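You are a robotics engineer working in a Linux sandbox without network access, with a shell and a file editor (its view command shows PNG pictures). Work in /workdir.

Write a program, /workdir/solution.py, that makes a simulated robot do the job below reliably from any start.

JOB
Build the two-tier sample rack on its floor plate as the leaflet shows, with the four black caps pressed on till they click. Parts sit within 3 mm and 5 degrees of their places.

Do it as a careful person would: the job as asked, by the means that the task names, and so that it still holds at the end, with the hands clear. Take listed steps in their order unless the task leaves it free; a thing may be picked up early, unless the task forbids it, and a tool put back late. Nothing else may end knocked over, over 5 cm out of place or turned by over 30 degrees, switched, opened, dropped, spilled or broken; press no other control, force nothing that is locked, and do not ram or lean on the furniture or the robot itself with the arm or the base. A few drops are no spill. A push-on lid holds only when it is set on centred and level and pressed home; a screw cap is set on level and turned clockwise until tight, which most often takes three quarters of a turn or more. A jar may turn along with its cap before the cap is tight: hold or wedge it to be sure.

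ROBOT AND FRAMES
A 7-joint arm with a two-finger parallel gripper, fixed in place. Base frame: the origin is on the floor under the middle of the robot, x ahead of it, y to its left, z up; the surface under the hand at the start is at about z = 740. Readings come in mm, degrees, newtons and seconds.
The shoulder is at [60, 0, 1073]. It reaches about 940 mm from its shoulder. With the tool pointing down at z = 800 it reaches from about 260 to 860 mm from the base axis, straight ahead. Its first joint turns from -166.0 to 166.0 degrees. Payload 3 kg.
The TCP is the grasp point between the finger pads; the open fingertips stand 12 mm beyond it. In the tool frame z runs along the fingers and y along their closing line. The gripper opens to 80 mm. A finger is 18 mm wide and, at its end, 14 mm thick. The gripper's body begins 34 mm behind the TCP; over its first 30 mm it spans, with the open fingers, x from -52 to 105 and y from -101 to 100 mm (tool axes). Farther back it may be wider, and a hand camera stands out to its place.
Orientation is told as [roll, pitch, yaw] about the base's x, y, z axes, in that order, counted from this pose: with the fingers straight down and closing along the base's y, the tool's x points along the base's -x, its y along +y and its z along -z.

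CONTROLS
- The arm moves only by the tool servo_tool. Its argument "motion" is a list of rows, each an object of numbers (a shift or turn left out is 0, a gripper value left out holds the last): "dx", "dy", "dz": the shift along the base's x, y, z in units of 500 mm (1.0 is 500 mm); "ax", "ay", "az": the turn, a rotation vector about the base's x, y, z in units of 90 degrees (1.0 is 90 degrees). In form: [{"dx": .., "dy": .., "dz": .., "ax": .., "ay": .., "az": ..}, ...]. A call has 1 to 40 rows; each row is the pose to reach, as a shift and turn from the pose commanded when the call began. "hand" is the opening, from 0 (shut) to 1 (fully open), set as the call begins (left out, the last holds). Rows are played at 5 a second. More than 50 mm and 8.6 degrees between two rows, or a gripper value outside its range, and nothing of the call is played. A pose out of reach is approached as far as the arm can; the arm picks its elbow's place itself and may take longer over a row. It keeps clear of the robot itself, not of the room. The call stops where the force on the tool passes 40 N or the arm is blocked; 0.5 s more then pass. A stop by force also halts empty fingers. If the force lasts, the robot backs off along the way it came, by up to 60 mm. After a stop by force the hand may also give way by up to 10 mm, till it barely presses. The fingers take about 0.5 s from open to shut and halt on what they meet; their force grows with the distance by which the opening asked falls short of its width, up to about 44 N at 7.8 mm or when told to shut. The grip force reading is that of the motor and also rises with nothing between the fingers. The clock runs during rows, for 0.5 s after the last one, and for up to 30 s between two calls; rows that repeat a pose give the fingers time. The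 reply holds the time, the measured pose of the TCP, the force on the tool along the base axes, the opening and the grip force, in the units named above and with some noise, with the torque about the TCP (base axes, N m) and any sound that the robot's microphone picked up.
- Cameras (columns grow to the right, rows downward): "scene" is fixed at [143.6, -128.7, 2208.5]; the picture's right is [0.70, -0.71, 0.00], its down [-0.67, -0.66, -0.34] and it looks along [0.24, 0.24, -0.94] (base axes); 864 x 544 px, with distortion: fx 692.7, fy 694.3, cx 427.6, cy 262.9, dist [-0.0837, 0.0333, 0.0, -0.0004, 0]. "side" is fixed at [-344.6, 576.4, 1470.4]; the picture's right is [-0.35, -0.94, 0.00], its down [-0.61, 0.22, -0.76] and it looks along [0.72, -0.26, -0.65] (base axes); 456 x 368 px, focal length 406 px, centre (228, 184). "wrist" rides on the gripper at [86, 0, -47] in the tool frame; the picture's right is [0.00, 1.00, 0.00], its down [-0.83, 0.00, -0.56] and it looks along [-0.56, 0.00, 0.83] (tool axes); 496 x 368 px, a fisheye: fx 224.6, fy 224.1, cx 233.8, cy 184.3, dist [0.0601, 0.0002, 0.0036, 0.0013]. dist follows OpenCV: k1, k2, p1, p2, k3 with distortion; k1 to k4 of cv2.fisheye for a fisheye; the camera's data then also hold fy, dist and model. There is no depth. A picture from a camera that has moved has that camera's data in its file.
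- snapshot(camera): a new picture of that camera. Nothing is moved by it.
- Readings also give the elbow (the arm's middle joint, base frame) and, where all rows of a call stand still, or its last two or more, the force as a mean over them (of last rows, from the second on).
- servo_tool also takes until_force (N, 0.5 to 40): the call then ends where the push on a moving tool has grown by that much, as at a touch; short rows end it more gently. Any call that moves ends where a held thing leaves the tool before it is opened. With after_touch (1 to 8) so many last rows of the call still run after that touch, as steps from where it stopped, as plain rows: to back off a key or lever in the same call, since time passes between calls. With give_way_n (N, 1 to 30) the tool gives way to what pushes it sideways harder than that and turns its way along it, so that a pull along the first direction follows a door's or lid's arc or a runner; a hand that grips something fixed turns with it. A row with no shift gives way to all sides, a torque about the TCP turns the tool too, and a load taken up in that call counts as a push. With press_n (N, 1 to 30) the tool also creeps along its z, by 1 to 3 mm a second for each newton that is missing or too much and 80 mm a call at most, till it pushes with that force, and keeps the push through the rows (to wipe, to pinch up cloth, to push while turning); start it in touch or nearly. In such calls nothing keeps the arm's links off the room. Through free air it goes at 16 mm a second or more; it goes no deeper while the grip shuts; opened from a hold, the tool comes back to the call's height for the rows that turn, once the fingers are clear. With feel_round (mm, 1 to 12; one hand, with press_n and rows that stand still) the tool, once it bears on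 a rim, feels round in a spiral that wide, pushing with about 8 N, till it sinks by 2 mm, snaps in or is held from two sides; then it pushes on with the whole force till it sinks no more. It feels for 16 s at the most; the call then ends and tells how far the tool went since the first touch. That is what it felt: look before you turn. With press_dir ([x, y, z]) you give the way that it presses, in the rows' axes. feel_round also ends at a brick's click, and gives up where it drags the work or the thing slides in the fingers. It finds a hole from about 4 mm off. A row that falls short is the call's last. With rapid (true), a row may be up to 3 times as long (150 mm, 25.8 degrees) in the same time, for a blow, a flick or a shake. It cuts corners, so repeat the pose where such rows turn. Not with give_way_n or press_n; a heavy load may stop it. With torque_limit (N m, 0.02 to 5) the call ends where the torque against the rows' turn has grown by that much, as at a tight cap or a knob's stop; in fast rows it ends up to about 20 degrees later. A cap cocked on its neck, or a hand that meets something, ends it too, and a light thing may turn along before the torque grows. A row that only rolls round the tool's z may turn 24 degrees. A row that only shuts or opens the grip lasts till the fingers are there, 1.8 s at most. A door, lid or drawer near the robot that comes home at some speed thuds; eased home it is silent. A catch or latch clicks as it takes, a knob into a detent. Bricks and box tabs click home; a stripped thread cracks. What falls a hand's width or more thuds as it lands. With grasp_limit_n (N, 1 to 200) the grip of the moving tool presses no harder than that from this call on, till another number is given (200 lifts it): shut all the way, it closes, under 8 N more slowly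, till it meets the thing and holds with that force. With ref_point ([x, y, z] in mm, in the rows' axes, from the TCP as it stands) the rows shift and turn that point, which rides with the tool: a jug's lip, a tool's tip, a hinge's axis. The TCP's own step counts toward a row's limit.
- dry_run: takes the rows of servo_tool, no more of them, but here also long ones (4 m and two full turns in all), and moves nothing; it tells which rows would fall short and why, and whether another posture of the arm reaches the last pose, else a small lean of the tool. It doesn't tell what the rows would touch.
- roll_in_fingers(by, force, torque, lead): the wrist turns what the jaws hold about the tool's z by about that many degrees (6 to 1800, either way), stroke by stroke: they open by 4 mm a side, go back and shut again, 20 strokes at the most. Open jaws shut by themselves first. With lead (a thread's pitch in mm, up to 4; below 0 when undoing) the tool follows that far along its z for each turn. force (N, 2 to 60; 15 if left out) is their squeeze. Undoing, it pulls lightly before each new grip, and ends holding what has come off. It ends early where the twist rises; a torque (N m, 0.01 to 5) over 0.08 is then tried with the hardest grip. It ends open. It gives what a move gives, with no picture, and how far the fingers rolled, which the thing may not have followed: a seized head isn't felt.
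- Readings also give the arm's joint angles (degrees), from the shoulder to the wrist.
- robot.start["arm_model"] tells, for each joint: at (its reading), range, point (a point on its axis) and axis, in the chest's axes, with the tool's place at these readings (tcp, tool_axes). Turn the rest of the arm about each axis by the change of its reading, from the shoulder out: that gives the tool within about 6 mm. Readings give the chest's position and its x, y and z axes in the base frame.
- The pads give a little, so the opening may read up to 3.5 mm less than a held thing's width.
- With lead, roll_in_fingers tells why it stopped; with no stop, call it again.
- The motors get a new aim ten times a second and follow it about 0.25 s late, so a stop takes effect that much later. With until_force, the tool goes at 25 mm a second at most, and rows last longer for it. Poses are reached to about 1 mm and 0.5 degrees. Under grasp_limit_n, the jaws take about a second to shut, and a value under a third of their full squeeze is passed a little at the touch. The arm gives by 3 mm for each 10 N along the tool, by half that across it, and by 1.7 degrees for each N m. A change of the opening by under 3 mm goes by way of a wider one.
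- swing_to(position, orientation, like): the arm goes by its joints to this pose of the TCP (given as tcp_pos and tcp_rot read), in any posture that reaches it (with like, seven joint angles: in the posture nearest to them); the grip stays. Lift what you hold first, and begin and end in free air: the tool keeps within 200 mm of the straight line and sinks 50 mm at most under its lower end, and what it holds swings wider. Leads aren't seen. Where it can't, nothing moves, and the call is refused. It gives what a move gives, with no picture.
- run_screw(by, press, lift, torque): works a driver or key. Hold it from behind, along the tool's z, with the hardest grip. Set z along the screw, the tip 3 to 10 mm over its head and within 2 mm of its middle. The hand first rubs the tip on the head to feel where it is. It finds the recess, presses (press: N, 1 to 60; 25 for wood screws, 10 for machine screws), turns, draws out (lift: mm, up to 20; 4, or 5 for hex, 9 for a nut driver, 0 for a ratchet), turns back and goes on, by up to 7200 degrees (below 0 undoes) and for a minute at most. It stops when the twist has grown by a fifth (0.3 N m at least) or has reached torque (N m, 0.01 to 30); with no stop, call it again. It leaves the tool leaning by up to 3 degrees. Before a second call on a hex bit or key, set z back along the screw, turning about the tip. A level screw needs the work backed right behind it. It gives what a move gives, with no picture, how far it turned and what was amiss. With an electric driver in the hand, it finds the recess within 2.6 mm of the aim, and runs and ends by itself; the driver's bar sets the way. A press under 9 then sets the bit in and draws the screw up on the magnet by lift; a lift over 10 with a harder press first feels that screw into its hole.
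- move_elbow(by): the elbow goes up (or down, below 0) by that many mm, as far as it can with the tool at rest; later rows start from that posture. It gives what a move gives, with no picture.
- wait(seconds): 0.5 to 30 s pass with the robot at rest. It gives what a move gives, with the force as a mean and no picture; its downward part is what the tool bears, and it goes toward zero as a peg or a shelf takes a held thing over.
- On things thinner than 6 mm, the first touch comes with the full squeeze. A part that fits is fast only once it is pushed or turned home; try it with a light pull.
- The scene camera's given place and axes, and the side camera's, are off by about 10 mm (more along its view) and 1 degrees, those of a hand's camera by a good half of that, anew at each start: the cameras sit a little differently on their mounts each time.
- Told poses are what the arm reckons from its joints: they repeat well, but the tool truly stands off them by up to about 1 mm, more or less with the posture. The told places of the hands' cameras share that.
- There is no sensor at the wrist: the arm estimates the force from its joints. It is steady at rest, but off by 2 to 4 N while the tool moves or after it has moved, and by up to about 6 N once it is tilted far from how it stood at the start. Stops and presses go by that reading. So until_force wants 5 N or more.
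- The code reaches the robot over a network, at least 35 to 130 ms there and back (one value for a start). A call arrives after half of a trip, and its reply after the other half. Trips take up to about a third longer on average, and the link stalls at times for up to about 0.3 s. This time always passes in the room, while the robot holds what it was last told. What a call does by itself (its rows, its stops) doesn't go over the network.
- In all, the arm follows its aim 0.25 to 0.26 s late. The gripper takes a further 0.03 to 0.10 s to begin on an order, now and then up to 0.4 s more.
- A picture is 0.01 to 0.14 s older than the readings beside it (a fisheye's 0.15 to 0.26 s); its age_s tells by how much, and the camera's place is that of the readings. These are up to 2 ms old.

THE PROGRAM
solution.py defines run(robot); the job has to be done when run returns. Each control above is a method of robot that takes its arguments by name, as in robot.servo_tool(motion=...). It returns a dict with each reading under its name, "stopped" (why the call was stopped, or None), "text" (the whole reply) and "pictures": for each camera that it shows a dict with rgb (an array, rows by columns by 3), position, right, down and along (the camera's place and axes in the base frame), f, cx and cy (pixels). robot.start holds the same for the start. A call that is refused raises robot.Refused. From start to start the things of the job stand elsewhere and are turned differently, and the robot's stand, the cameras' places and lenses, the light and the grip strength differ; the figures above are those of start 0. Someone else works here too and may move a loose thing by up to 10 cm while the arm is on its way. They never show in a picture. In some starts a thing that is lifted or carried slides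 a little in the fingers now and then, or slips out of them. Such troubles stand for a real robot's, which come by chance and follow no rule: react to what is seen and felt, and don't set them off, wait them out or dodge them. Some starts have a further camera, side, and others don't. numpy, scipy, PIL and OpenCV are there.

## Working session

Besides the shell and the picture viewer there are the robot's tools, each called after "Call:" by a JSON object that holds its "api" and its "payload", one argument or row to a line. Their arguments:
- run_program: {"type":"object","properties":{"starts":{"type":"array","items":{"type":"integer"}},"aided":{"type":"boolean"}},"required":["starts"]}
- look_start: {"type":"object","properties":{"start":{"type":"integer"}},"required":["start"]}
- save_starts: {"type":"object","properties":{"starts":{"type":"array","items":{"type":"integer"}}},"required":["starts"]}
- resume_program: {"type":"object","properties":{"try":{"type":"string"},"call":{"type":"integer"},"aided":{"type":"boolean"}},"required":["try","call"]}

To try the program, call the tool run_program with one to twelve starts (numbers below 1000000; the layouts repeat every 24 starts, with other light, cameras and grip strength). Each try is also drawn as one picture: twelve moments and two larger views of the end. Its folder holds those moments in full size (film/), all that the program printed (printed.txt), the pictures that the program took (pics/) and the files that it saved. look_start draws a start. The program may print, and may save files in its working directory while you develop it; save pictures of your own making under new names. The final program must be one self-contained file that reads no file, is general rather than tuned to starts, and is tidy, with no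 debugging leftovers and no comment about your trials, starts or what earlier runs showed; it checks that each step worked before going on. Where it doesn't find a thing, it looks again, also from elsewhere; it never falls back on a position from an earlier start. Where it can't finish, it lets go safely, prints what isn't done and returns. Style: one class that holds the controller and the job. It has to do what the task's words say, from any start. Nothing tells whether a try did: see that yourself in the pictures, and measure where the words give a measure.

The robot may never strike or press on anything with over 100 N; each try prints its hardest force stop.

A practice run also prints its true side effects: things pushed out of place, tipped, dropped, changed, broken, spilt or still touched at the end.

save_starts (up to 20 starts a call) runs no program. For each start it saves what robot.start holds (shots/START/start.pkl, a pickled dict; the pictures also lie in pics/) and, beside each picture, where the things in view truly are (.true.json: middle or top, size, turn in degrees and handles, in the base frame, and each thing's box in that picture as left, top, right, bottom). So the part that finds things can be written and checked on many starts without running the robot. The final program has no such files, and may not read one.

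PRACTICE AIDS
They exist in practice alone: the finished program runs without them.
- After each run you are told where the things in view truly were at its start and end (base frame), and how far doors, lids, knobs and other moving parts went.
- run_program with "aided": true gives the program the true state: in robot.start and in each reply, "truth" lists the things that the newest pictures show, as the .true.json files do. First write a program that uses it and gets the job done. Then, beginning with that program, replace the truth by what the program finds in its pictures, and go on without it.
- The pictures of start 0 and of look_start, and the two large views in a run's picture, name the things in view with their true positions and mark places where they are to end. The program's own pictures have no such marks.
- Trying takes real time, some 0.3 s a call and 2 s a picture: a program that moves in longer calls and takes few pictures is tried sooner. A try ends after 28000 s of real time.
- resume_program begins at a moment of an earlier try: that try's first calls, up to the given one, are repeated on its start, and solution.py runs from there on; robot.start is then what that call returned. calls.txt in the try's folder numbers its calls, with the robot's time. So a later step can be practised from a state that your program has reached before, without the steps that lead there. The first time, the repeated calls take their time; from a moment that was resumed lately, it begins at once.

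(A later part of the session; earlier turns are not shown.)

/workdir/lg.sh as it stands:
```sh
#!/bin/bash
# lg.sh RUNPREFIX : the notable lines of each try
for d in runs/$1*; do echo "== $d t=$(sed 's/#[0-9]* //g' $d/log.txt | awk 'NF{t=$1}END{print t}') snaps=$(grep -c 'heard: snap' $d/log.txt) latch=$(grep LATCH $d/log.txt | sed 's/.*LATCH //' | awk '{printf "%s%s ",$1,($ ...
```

```bash
cd /workdir; W=130 N=22 ./lg.sh 027
```

```text
== runs/027_start10 t=1252 snaps=4 latch=0.0 0.4  The rack is built.
  58 DRAG bar [815, -47, 772, -0.2, -20, 149] [-12, 21, 0.0]
 134 DRAG bar [638, -24, 768, 0.0, -0.0, 0.0] [-60, -103, 0.0]
 289 aside frame None [649, 355, 740] 0.0
 460 aside bar None [716, 189, 740] 0.0
 784   >> out of reach, approached as far as the arm can: row 2 (row 2: the arm would meet the robot's body; short by 4.0 mm and 0
 789 TROUBLE a pose was out of reach 
 836   >> out of reach, approached as far as the arm can: row 2 (row 2: the arm would meet the robot's body; short by 4.0 mm and 0
 840 TROUBLE a pose was out of reach 
 915 aside beam None [493, -483, 740] 0.0
== runs/027_start12 t=3741 snaps=0 latch=0.0 1.3 1.2  Not done: 1 x bar, 4 x cap
 155 aside frame None [404, -601, 740] 0.0
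 320 aside bar None [393, 314, 740] 0.0
 355 aside bar None [457, 330, 740] 0.0
 456 aside beam None [409, -612, 740] 0.0
 718 TROUBLE a beam slipped out of the fingers 
#76  743 found beam [333, -22, 740] 0.0 rack 195
 833 TROUBLE a bar slipped out of the fingers 
 852 missing {'bar': 1}
 886 missing {'bar': 1}
#103  938 missing {'bar': 1}
1030 missing {'bar': 1}
#119 1070 missing {'bar': 1}
#124 1102 missing {'bar': 1}
#129 1141 missing {'bar': 1}
#134 1174 missing {'bar': 1}
#139 1205 missing {'bar': 1}
#144 1240 missing {'bar': 1}
#149 1270 missing {'bar': 1}
#154 1300 missing {'bar': 1}
#159 1330 missing {'bar': 1}
#164 1352 missing {'bar': 1}
#169 1384 missing {'bar': 1}
== runs/027_start15 t=978 snaps=4 latch=1.1 0.0 1.0  The rack is built.
  51 DRAG bar [851, -46, 772, -19, -20, 150] [-120, 0.0, 0.0]
 195 aside frame None [620, -401, 740] 0.0
 425 aside beam None [440, -427, 740] 0.0
== runs/027_start18 t=1465 snaps=4 latch=1.0 -0.4 1.0  The rack is built.
  53 DRAG bar [856, -0.3, 771, -19, -30, 150] [-69, 40, 0.0]
 149 TROUBLE a bollard slipped out of the fingers 
 171 found bollard [258, 288, 740] 0.0 rack 227
 254 aside frame None [119, 512, 740] 0.0
 281 aside frame None [635, 12, 740] 0.0
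 676 aside bar None [715, -41, 740] 0.0
 747 TROUBLE a beam slipped out of the fingers 
 768 found beam [529, 29, 740] 0.0 rack 176
 811 TROUBLE the fingers did not get round a beam 
 833 found beam [655, -104, 740] 0.0 rack 276
 856 TROUBLE a beam slipped out of the fingers 
#100  873 found beam [654, -89, 746] 90 rack 252
 873 aside beam None [768, -131, 746] 90
 949 aside beam None [773, -115, 839] 90
1006 aside beam None [763, -121, 740] 0.0
1069 TROUBLE a beam is not seen in its place 
1090 missing {'beam': 1}
1123 found beam [547, 262, 883] 26 rack 0.0
1247 TROUBLE a bar slipped out of the fingers 
#152 1267 found bar [717, -24, 740] 0.0 rack 212
== runs/027_start20 t=971 snaps=4 latch=0.1 0.1  The rack is built.
 167 aside frame None [683, 273, 740] 0.0
 316 aside bar None [384, -593, 740] 0.0
 472 TROUBLE a bar slipped out of the fingers 
#55  494 found bar [341, -676, 740] 0.0 rack 506
 544 TROUBLE a bar slipped out of the fingers 
#64  565 found bar [596, -420, 740] 0.0 rack 226
== runs/027_start23 t=968 snaps=4 latch=-0.2 0.0  The rack is built.
 144 aside frame None [500, -390, 740] 0.0
 300 aside bar None [377, 203, 740] 0.0
 316 TROUBLE the fingers missed a bar 
 336 found bar [486, -285, 740] 0.0 rack 76
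 336 aside bar None [377, 204, 740] 0.0
```

```bash
cd /workdir && ls && wc -l src/*
```

```text
__pycache__
build.sh
cal.pkl
col.pkl
crop.py
crop2.py
dev.py
dims.py
dims2.py
dims3.py
ed.py
ev.py
lf.py
lg.sh
ll.sh
mkres.py
mont.py
pics
pv.py
runs
sc20.pkl
shots
show.py
solution.py
src
src_v1
src_v2
src_v3
start0
t1.py
t10.py
t11.py
t12.py
t13.py
t14.py
t15.py
t16.py
t17.py
t18.py
t19.py
t2.py
t20.py
t3.py
t4.py
t5.py
t5.sh
t6.py
t7.py
t8.py
t9.py
tr.py
v
x1.py
x10.py
x11.py
x12.py
x13.py
x14.py
x2.py
x3.py
x4.py
x5.py
x6.py
x7.py
x8.py
x9.py
xcap.py
xl.py
   164 src/a_geom.py
   114 src/b_parts.py
    62 src/c_view.py
    34 src/d_colour.py
   117 src/e_fit.py
   287 src/f_find.py
   364 src/g_plan.py
   804 src/h_job.py
    23 src/i_dev.py
  1969 total
```

```bash
cd /workdir && cat src/a_geom.py src/b_parts.py src/c_view.py
```

```text
"""Builds the two-tier sample rack on its floor plate.

Parts are found by fitting their shapes to pictures of the wrist camera. Lengths are in mm,
angles in degrees, and poses are 4 x 4 matrices in the base frame unless told otherwise.
"""
import re
from collections import Counter
from contextlib import suppress
from functools import lru_cache
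from itertools import product, takewhile
from types import SimpleNamespace

import cv2
import numpy as np
from scipy import ndimage
from scipy.spatial import ConvexHull, cKDTree
from scipy.spatial.transform import Rotation


# ---------------------------------------------------------------- poses

def shift(x=0.0, y=0.0, z=0.0):
    pose = np.eye(4)
    pose[:3, 3] = x, y, z
    return pose


def turn(x=0.0, y=0.0, z=0.0):
    """The pose that turns by this rotation vector."""
    pose = np.eye(4)
    pose[:3, :3] = cv2.Rodrigues(np.radians([x, y, z]).astype(float))[0]
    return pose


def inverse(pose):
    out = np.eye(4)
    out[:3, :3] = pose[:3, :3].T
    out[:3, 3] = -pose[:3, 3] @ pose[:3, :3]
    return out


def apply(pose, points):
    return np.asarray(points) @ pose[:3, :3].T + pose[:3, 3]


def nudge(pose, step, pivot):
    """The pose shifted by step[:3] and turned by step[3:] about the pivot."""
    return shift(*(pivot + step[:3])) @ turn(*step[3:]) @ shift(*-pivot) @ pose


def turn_between(start, end):
    """The rotation vector that takes one pose's axes to the other's."""
    return Rotation.from_matrix(end[:3, :3] @ start[:3, :3].T).as_rotvec(degrees=True)


def is_near(one, other, length, angle):
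    return norm(one[:3, 3] - other[:3, 3]) < length and norm(turn_between(one, other)) < angle


def heading(vector):
    return np.degrees(np.arctan2(vector[1], vector[0]))


def tilt(pose):
    return np.degrees(np.arccos(np.clip(pose[..., 2, 2], -1, 1)))


def wrap(angle, middle=0.0):
    return (angle - middle + 180) % 360 - 180 + middle


def norm(vectors):
    return np.linalg.norm(vectors, axis=-1)


def unit(vectors):
    return vectors / (norm(vectors)[..., None] + 1e-12)


def dot(one, other):
    return np.einsum('...i,...i', one, other)


def across(vectors, axis):
    """The directions of the vectors' parts at right angles to the axis."""
    return unit(vectors - dot(vectors, axis)[..., None] * axis)


# ---------------------------------------------------------------- shapes

def block(x, y, *sections):
    """Corners of a stack of rectangles (z, half x, half y) centred on x, y."""
    return np.array([(x + i * half_x, y + j * half_y, z) for z, half_x, half_y in sections
                     for i in (-1, 1) for j in (-1, 1)], float)


def box(x, y, z):
    return np.array(list(product(x, y, z)), float)


def rod(x, y, *sections, sides=20):
    """Corners of a stack of circles (z, radius) centred on x, y."""
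    angles = np.arange(sides) * 2 * np.pi / sides
    return np.array([(x + r * np.cos(a), y + r * np.sin(a), z) for z, r in sections for a in angles])


def make_shape(pieces, spacing=2.5):
    """A union of convex pieces (colour, corners): their planes, and points along their edges."""
    planes, samples = [], []
    for number, (_, corners) in enumerate(pieces):
        hull = ConvexHull(corners)
        planes.append(np.unique(hull.equations.round(4), axis=0))
        normals = hull.equations[:, :3]
        for i, k in product(range(len(normals)), range(3)):
            j = hull.neighbors[i, k]
            if j > i and normals[i] @ normals[j] < 0.9999:
                a, b = corners[np.delete(hull.simplices[i], k)]
                count = max(1, round(norm(b - a) / spacing))
                samples += [np.r_[a + (b - a) * (n + 0.5) / count, unit(b - a), normals[i], normals[j], number]
                            for n in range(count)]
    samples = np.array(samples)
    corners = np.vstack([piece[1] for piece in pieces])
    middle = (corners.min(0) + corners.max(0)) / 2
    return SimpleNamespace(
        planes=np.vstack(planes), firsts=np.cumsum([0] + [len(p) for p in planes[:-1]]),
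        colours=np.array([piece[0] for piece in pieces]), corners=corners, middle=middle,
        radius=norm(corners - middle).max(), points=samples[:, :3], along=samples[:, 3:6],
        faces=(samples[:, 6:9], samples[:, 9:12]), piece=samples[:, 12].astype(int))


def distance(shape, points):
    """About how far points, given in the shape's frame, lie outside it."""
    heights = shape.planes[:, :3] @ points.T + shape.planes[:, 3:]
    return np.maximum.reduceat(heights, shape.firsts).min(0)


def cast(shape, pose, eye, rays):
    """How far unit rays from the eye go till they meet the shape, and the colour they meet."""
    back = inverse(pose)
    eye, rays = apply(back, eye), rays @ pose[:3, :3]
    depth, colour = np.full(len(rays), np.inf), np.full(len(rays), -1)
    to_middle = shape.middle - eye
    near = to_middle @ to_middle - np.maximum(rays @ to_middle, 0) ** 2 < shape.radius ** 2
    if near.any():
        slope = shape.planes[:, :3] @ rays[near].T
        reach = -(shape.planes[:, :3] @ eye + shape.planes[:, 3])[:, None] / (slope + 1e-12)
        enter = np.maximum.reduceat(np.where(slope < 0, reach, 0), shape.firsts)
        leave = np.minimum.reduceat(np.where(slope < 0, np.inf, reach), shape.firsts)
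        enter[(enter >= leave) | (enter <= 0)] = np.inf
        depth[near] = enter.min(0)
        colour[near] = np.where(np.isfinite(depth[near]), shape.colours[enter.argmin(0)], -1)
    return depth, colour


def cast_all(bodies, eye, rays):
    """Like cast, for the nearest of several bodies (shape, pose)."""
    depth, colour = np.full(len(rays), np.inf), np.full(len(rays), -1)
    for shape, pose in bodies:
        own_depth, own_colour = cast(shape, pose, eye, rays)
        colour = np.where(own_depth < depth, own_colour, colour)
        depth = np.minimum(depth, own_depth)
    return depth, colour


# ---------------------------------------------------------------- the kit and the hand

BENCH, BLUE, ORANGE, YELLOW, BLACK, GREY, SLATE, WHITE, WOOD, STEEL = range(10)
BENCH_Z = 740.0
PLATE_TOP, HOLDER_TOP = 11.0, 15.0
POST_X, POST_Y, RACK_Y, PIN_Y = 110.0, 50.0, 10.0, -70.0
TIER, RAIL_TOP, POCKET_FLOOR, SLOT_PITCH = 100.0, 96.0, 68.0, 58.0
PIN_TOP, SPIGOT_HEIGHT, CAP_HEIGHT = 33.0, 20.0, 24.0


def spigot(x, y, z):
    return STEEL, block(x, y, (z, 6, 6), (z + 14, 6, 6), (z + SPIGOT_HEIGHT, 3.5, 3.5))


def plate_pieces():
    pieces = [(SLATE, box((-140, 140), (-85, 85), (3, PLATE_TOP))),
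              (WHITE, box((-56, 56), (-80, -62), (PLATE_TOP, PLATE_TOP + 0.3)))]
    for x in (-POST_X, POST_X):
        pieces += [spigot(x, RACK_Y + y, PLATE_TOP) for y in (-POST_Y, POST_Y)]
        pieces.append((STEEL, rod(x, PIN_Y, (PLATE_TOP, 5), (PIN_TOP, 5), sides=8)))
    return pieces


def frame_pieces():
    """An end frame stands on z = 0 with its posts along y and its pockets toward +x."""
    brace = apply(shift(0, 0, 56) @ turn(-60.7), rod(0, 0, (-47, 2.5), (47, 2.5), sides=6))
    pieces = [(BLUE, brace)] + [(BLUE, box((-6, 6), (-42, 42), z)) for z in ((16.5, 30.5), (82, RAIL_TOP))]
    for y in (-POST_Y, POST_Y):
        pieces += [(BLUE, block(0, y, (0, 8.8, 8.8), (TIER, 8.8, 8.8))), spigot(0, y, TIER),
                   (BLUE, box((8.5, 22), (y - 9.5, y + 9.5), (65, POCKET_FLOOR)))]
        pieces += [(BLUE, box((8.5, 22), (y + 7 * side, y + 9.5 * side), (67, 79))) for side in (-1, 1)]
    return pieces


def beam_pieces():
    ribs = [slot * SLOT_PITCH + side for slot in (-1, 0, 1) for side in (-17, 17)]
    return [(ORANGE, block(0, 0, (0, 97, 5), (3, 99.7, 6), (18, 99.7, 6)))] + [
        (ORANGE, block(x, 0, (17.5, 3.2, 5.9), (23, 0.7, 3.5))) for x in ribs]


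def bar_pieces():
    return [(GREY, box((-13, 13), (-56, 56), (15.8, 16))), (STEEL, box((-12.9, 12.9), (-55.9, 55.9), (13.5, 15.8))),
            (STEEL, box((-12, 12), (-42, 42), (0, 13.5)))]


def bollard_pieces():
    bands = [(YELLOW, 0, 12), (BLACK, 12, 18), (YELLOW, 18, 30), (BLACK, 30, 36)]
    return [(colour, rod(0, 0, (low, 10), (high, 10))) for colour, low, high in bands] + [
        (YELLOW, rod(0, 0, (36, 10), (42.5, 10), (46, 6)))]


def holder_pieces():
    return [(WOOD, box((-120, 120), (-70, 70), (0, HOLDER_TOP)))]


def leaflet_pieces():
    """The leaflet leans back, toward +y, on a prop."""
    return [(WHITE, apply(turn(-30), box((-210, 210), (0, 2), (2, 305)))),
            (STEEL, np.vstack([box((-205, 205), (8, 240), [0]), box((-205, 205), [155], [255])]))]


SHAPES = {
    'plate': make_shape(plate_pieces(), 4), 'frame': make_shape(frame_pieces(), 3),
    'beam': make_shape(beam_pieces(), 2), 'bar': make_shape(bar_pieces(), 2),
    'bollard': make_shape(bollard_pieces(), 2),
    'cap': make_shape([(BLACK, block(0, 0, (0, 9.3, 9.3), (CAP_HEIGHT, 9.3, 9.3)))], 1.5),
    'holder': make_shape(holder_pieces(), 4), 'leaflet': make_shape(leaflet_pieces(), 6),
}
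KIT = {'frame': 4, 'beam': 4, 'bar': 6, 'bollard': 2, 'cap': 4}
# The turns in which a thing can come to rest; in the first it is upright.
RESTS = {
    'frame': [turn(), turn(0, -90), turn(0, 79), turn(0, 90), turn(0, 101), turn(0, -79), turn(0, -101),
              turn(9), turn(-9), turn(0, 25), turn(0, -25), turn(90), turn(-90)],
    'beam': [turn(), turn(90)], 'bar': [turn(), turn(0, 90), turn(0, 180)],
    'bollard': [turn(), turn(0, 90), turn(0, 180)], 'cap': [turn(), turn(0, 90)],
}


def make_thing(kind, pose):
    """A thing on the bench. place is its number among the rack's places; latches and caps are for frames."""
    return SimpleNamespace(kind=kind, pose=pose, place=None, seen_closely=False, latches=None, caps=[])


def members(thing):
    """The kind and pose of a thing and of each cap that has clicked onto it."""
    return [(thing.kind, thing.pose)] + [('cap', thing.pose @ cap) for cap in thing.caps]


def all_but(things, without):
    return [thing for thing in things if all(thing is not other for other in without)]


def middle_of(thing):
    return apply(thing.pose, SHAPES[thing.kind].middle)


def gap_between(thing, other):
    return distance(SHAPES[thing.kind], apply(inverse(thing.pose) @ other.pose, SHAPES[other.kind].points)).min()


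@lru_cache(maxsize=None)
def hand_shape(opening):
    """The gripper and its camera in the tool frame."""
    pieces = [block(0, 0, (-34, 18, 101), (-70, 28, 104), (-100, 32, 104)), box((-52, -20), (-14, 14), (-100, -38)),
              box((72, 106), (-14, 14), (-75, -42)), box((0, 100), (-8, 8), (-125, -62)),
              box((-25, 25), (-90, 90), (-160, -100)), rod(0, 0, (-100, 50), (-290, 60), sides=8)]
    for side in (-1, 1):
        inner = side * opening / 2
        pieces += [box((-9, 9), (inner, inner + side * 14.5), (-7, 12)),
                   np.vstack([box((-9, 9), (inner + side * 9, inner + side * 15), [-7]),
                              box((-11, 11), (inner + side * 9, inner + side * 26.5), (-34, -26))])]
    return make_shape([(STEEL, piece) for piece in pieces], 6)


# ---------------------------------------------------------------- pictures

def camera_pose(picture):
    left, _, right = np.linalg.svd(np.array([picture['right'], picture['down'], picture['along']], float).T)
    pose = shift(*picture['position'])
    pose[:3, :3] = left @ right
    return pose


def make_lens(picture):
    """The camera's lens, as a table of the radius in the picture against the angle off its axis."""
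    k = np.r_[picture.get('dist', []), np.zeros(5)]
    if picture.get('model') == 'fisheye':
        angles = np.linspace(0, 1.4, 700)
        radii = angles * np.polyval([k[3], k[2], k[1], k[0], 1], angles ** 2)
    else:
        angles = np.linspace(0, 1.0, 700)
        radii = np.tan(angles) * np.polyval([k[4], k[1], k[0], 1], np.tan(angles) ** 2)
    lens = SimpleNamespace(angles=angles, radii=radii, centre=np.array([picture['cx'], picture['cy']]),
                           focal=np.array([picture['f'], picture.get('fy', picture['f'])]))
    flat = (np.dstack(np.indices(picture['rgb'].shape[:2])[::-1]) - lens.centre) / lens.focal
    off_axis = np.interp(norm(flat), radii, angles)
    lens.rays = np.dstack([unit(flat) * np.sin(off_axis)[..., None], np.cos(off_axis)])
    lens.field, lens.bench = off_axis < 1.03, bench_tone([picture['rgb']])
    return lens


def project(view, points):
    local = (points - view.pose[:3, 3]) @ view.pose[:3, :3]
    across = np.hypot(local[:, 0], local[:, 1]) + 1e-9
    radius = np.interp(np.arctan2(across, local[:, 2]), view.lens.angles, view.lens.radii)
    return local[:, :2] * (radius / across)[:, None] * view.lens.focal + view.lens.centre


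def sample(image, pixels):
    """The image's values at these pixels; 0 outside it."""
    count = pixels[..., 0].size
    grid = np.zeros(((count // 256 + 1) * 256, 2), np.float32)
    grid[:count] = pixels.reshape(-1, 2)
    values = cv2.remap(image, grid.reshape(-1, 256, 2), None, cv2.INTER_LINEAR)
    return values.reshape(len(grid), -1)[:count].reshape(pixels.shape[:-1] + image.shape[2:])


def ramp(values, zero, one):
    return np.clip((values - zero) / (one - zero), 0, 1)


def clear_of_hand(lens, camera_in_tool, opening, margin):
    """The pixels that neither the fingers nor the gripper's body cover."""
    rays = lens.rays[::2, ::2]
    depth, _ = cast(hand_shape(round(opening)), inverse(camera_in_tool), np.zeros(3), rays.reshape(-1, 3))
    covered = (np.isfinite(depth) & (depth > 30)).reshape(rays.shape[:2]).astype(np.uint8)
    covered = cv2.resize(covered, lens.field.shape[::-1], interpolation=cv2.INTER_NEAREST)
    return cv2.dilate(covered, np.ones((2 * margin + 1,) * 2, np.uint8)) == 0


def make_view(picture, lens, pose, clear):
    valid = cv2.erode((lens.field & clear).astype(np.uint8), np.ones((5, 5), np.uint8), borderValue=0)
    rgb = cv2.GaussianBlur(np.asarray(picture['rgb'], np.float32), (0, 0), 0.6)
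    return SimpleNamespace(lens=lens, pose=pose, rgb=rgb, valid=valid.astype(np.float32), colours=classify(rgb, lens.bench))
```

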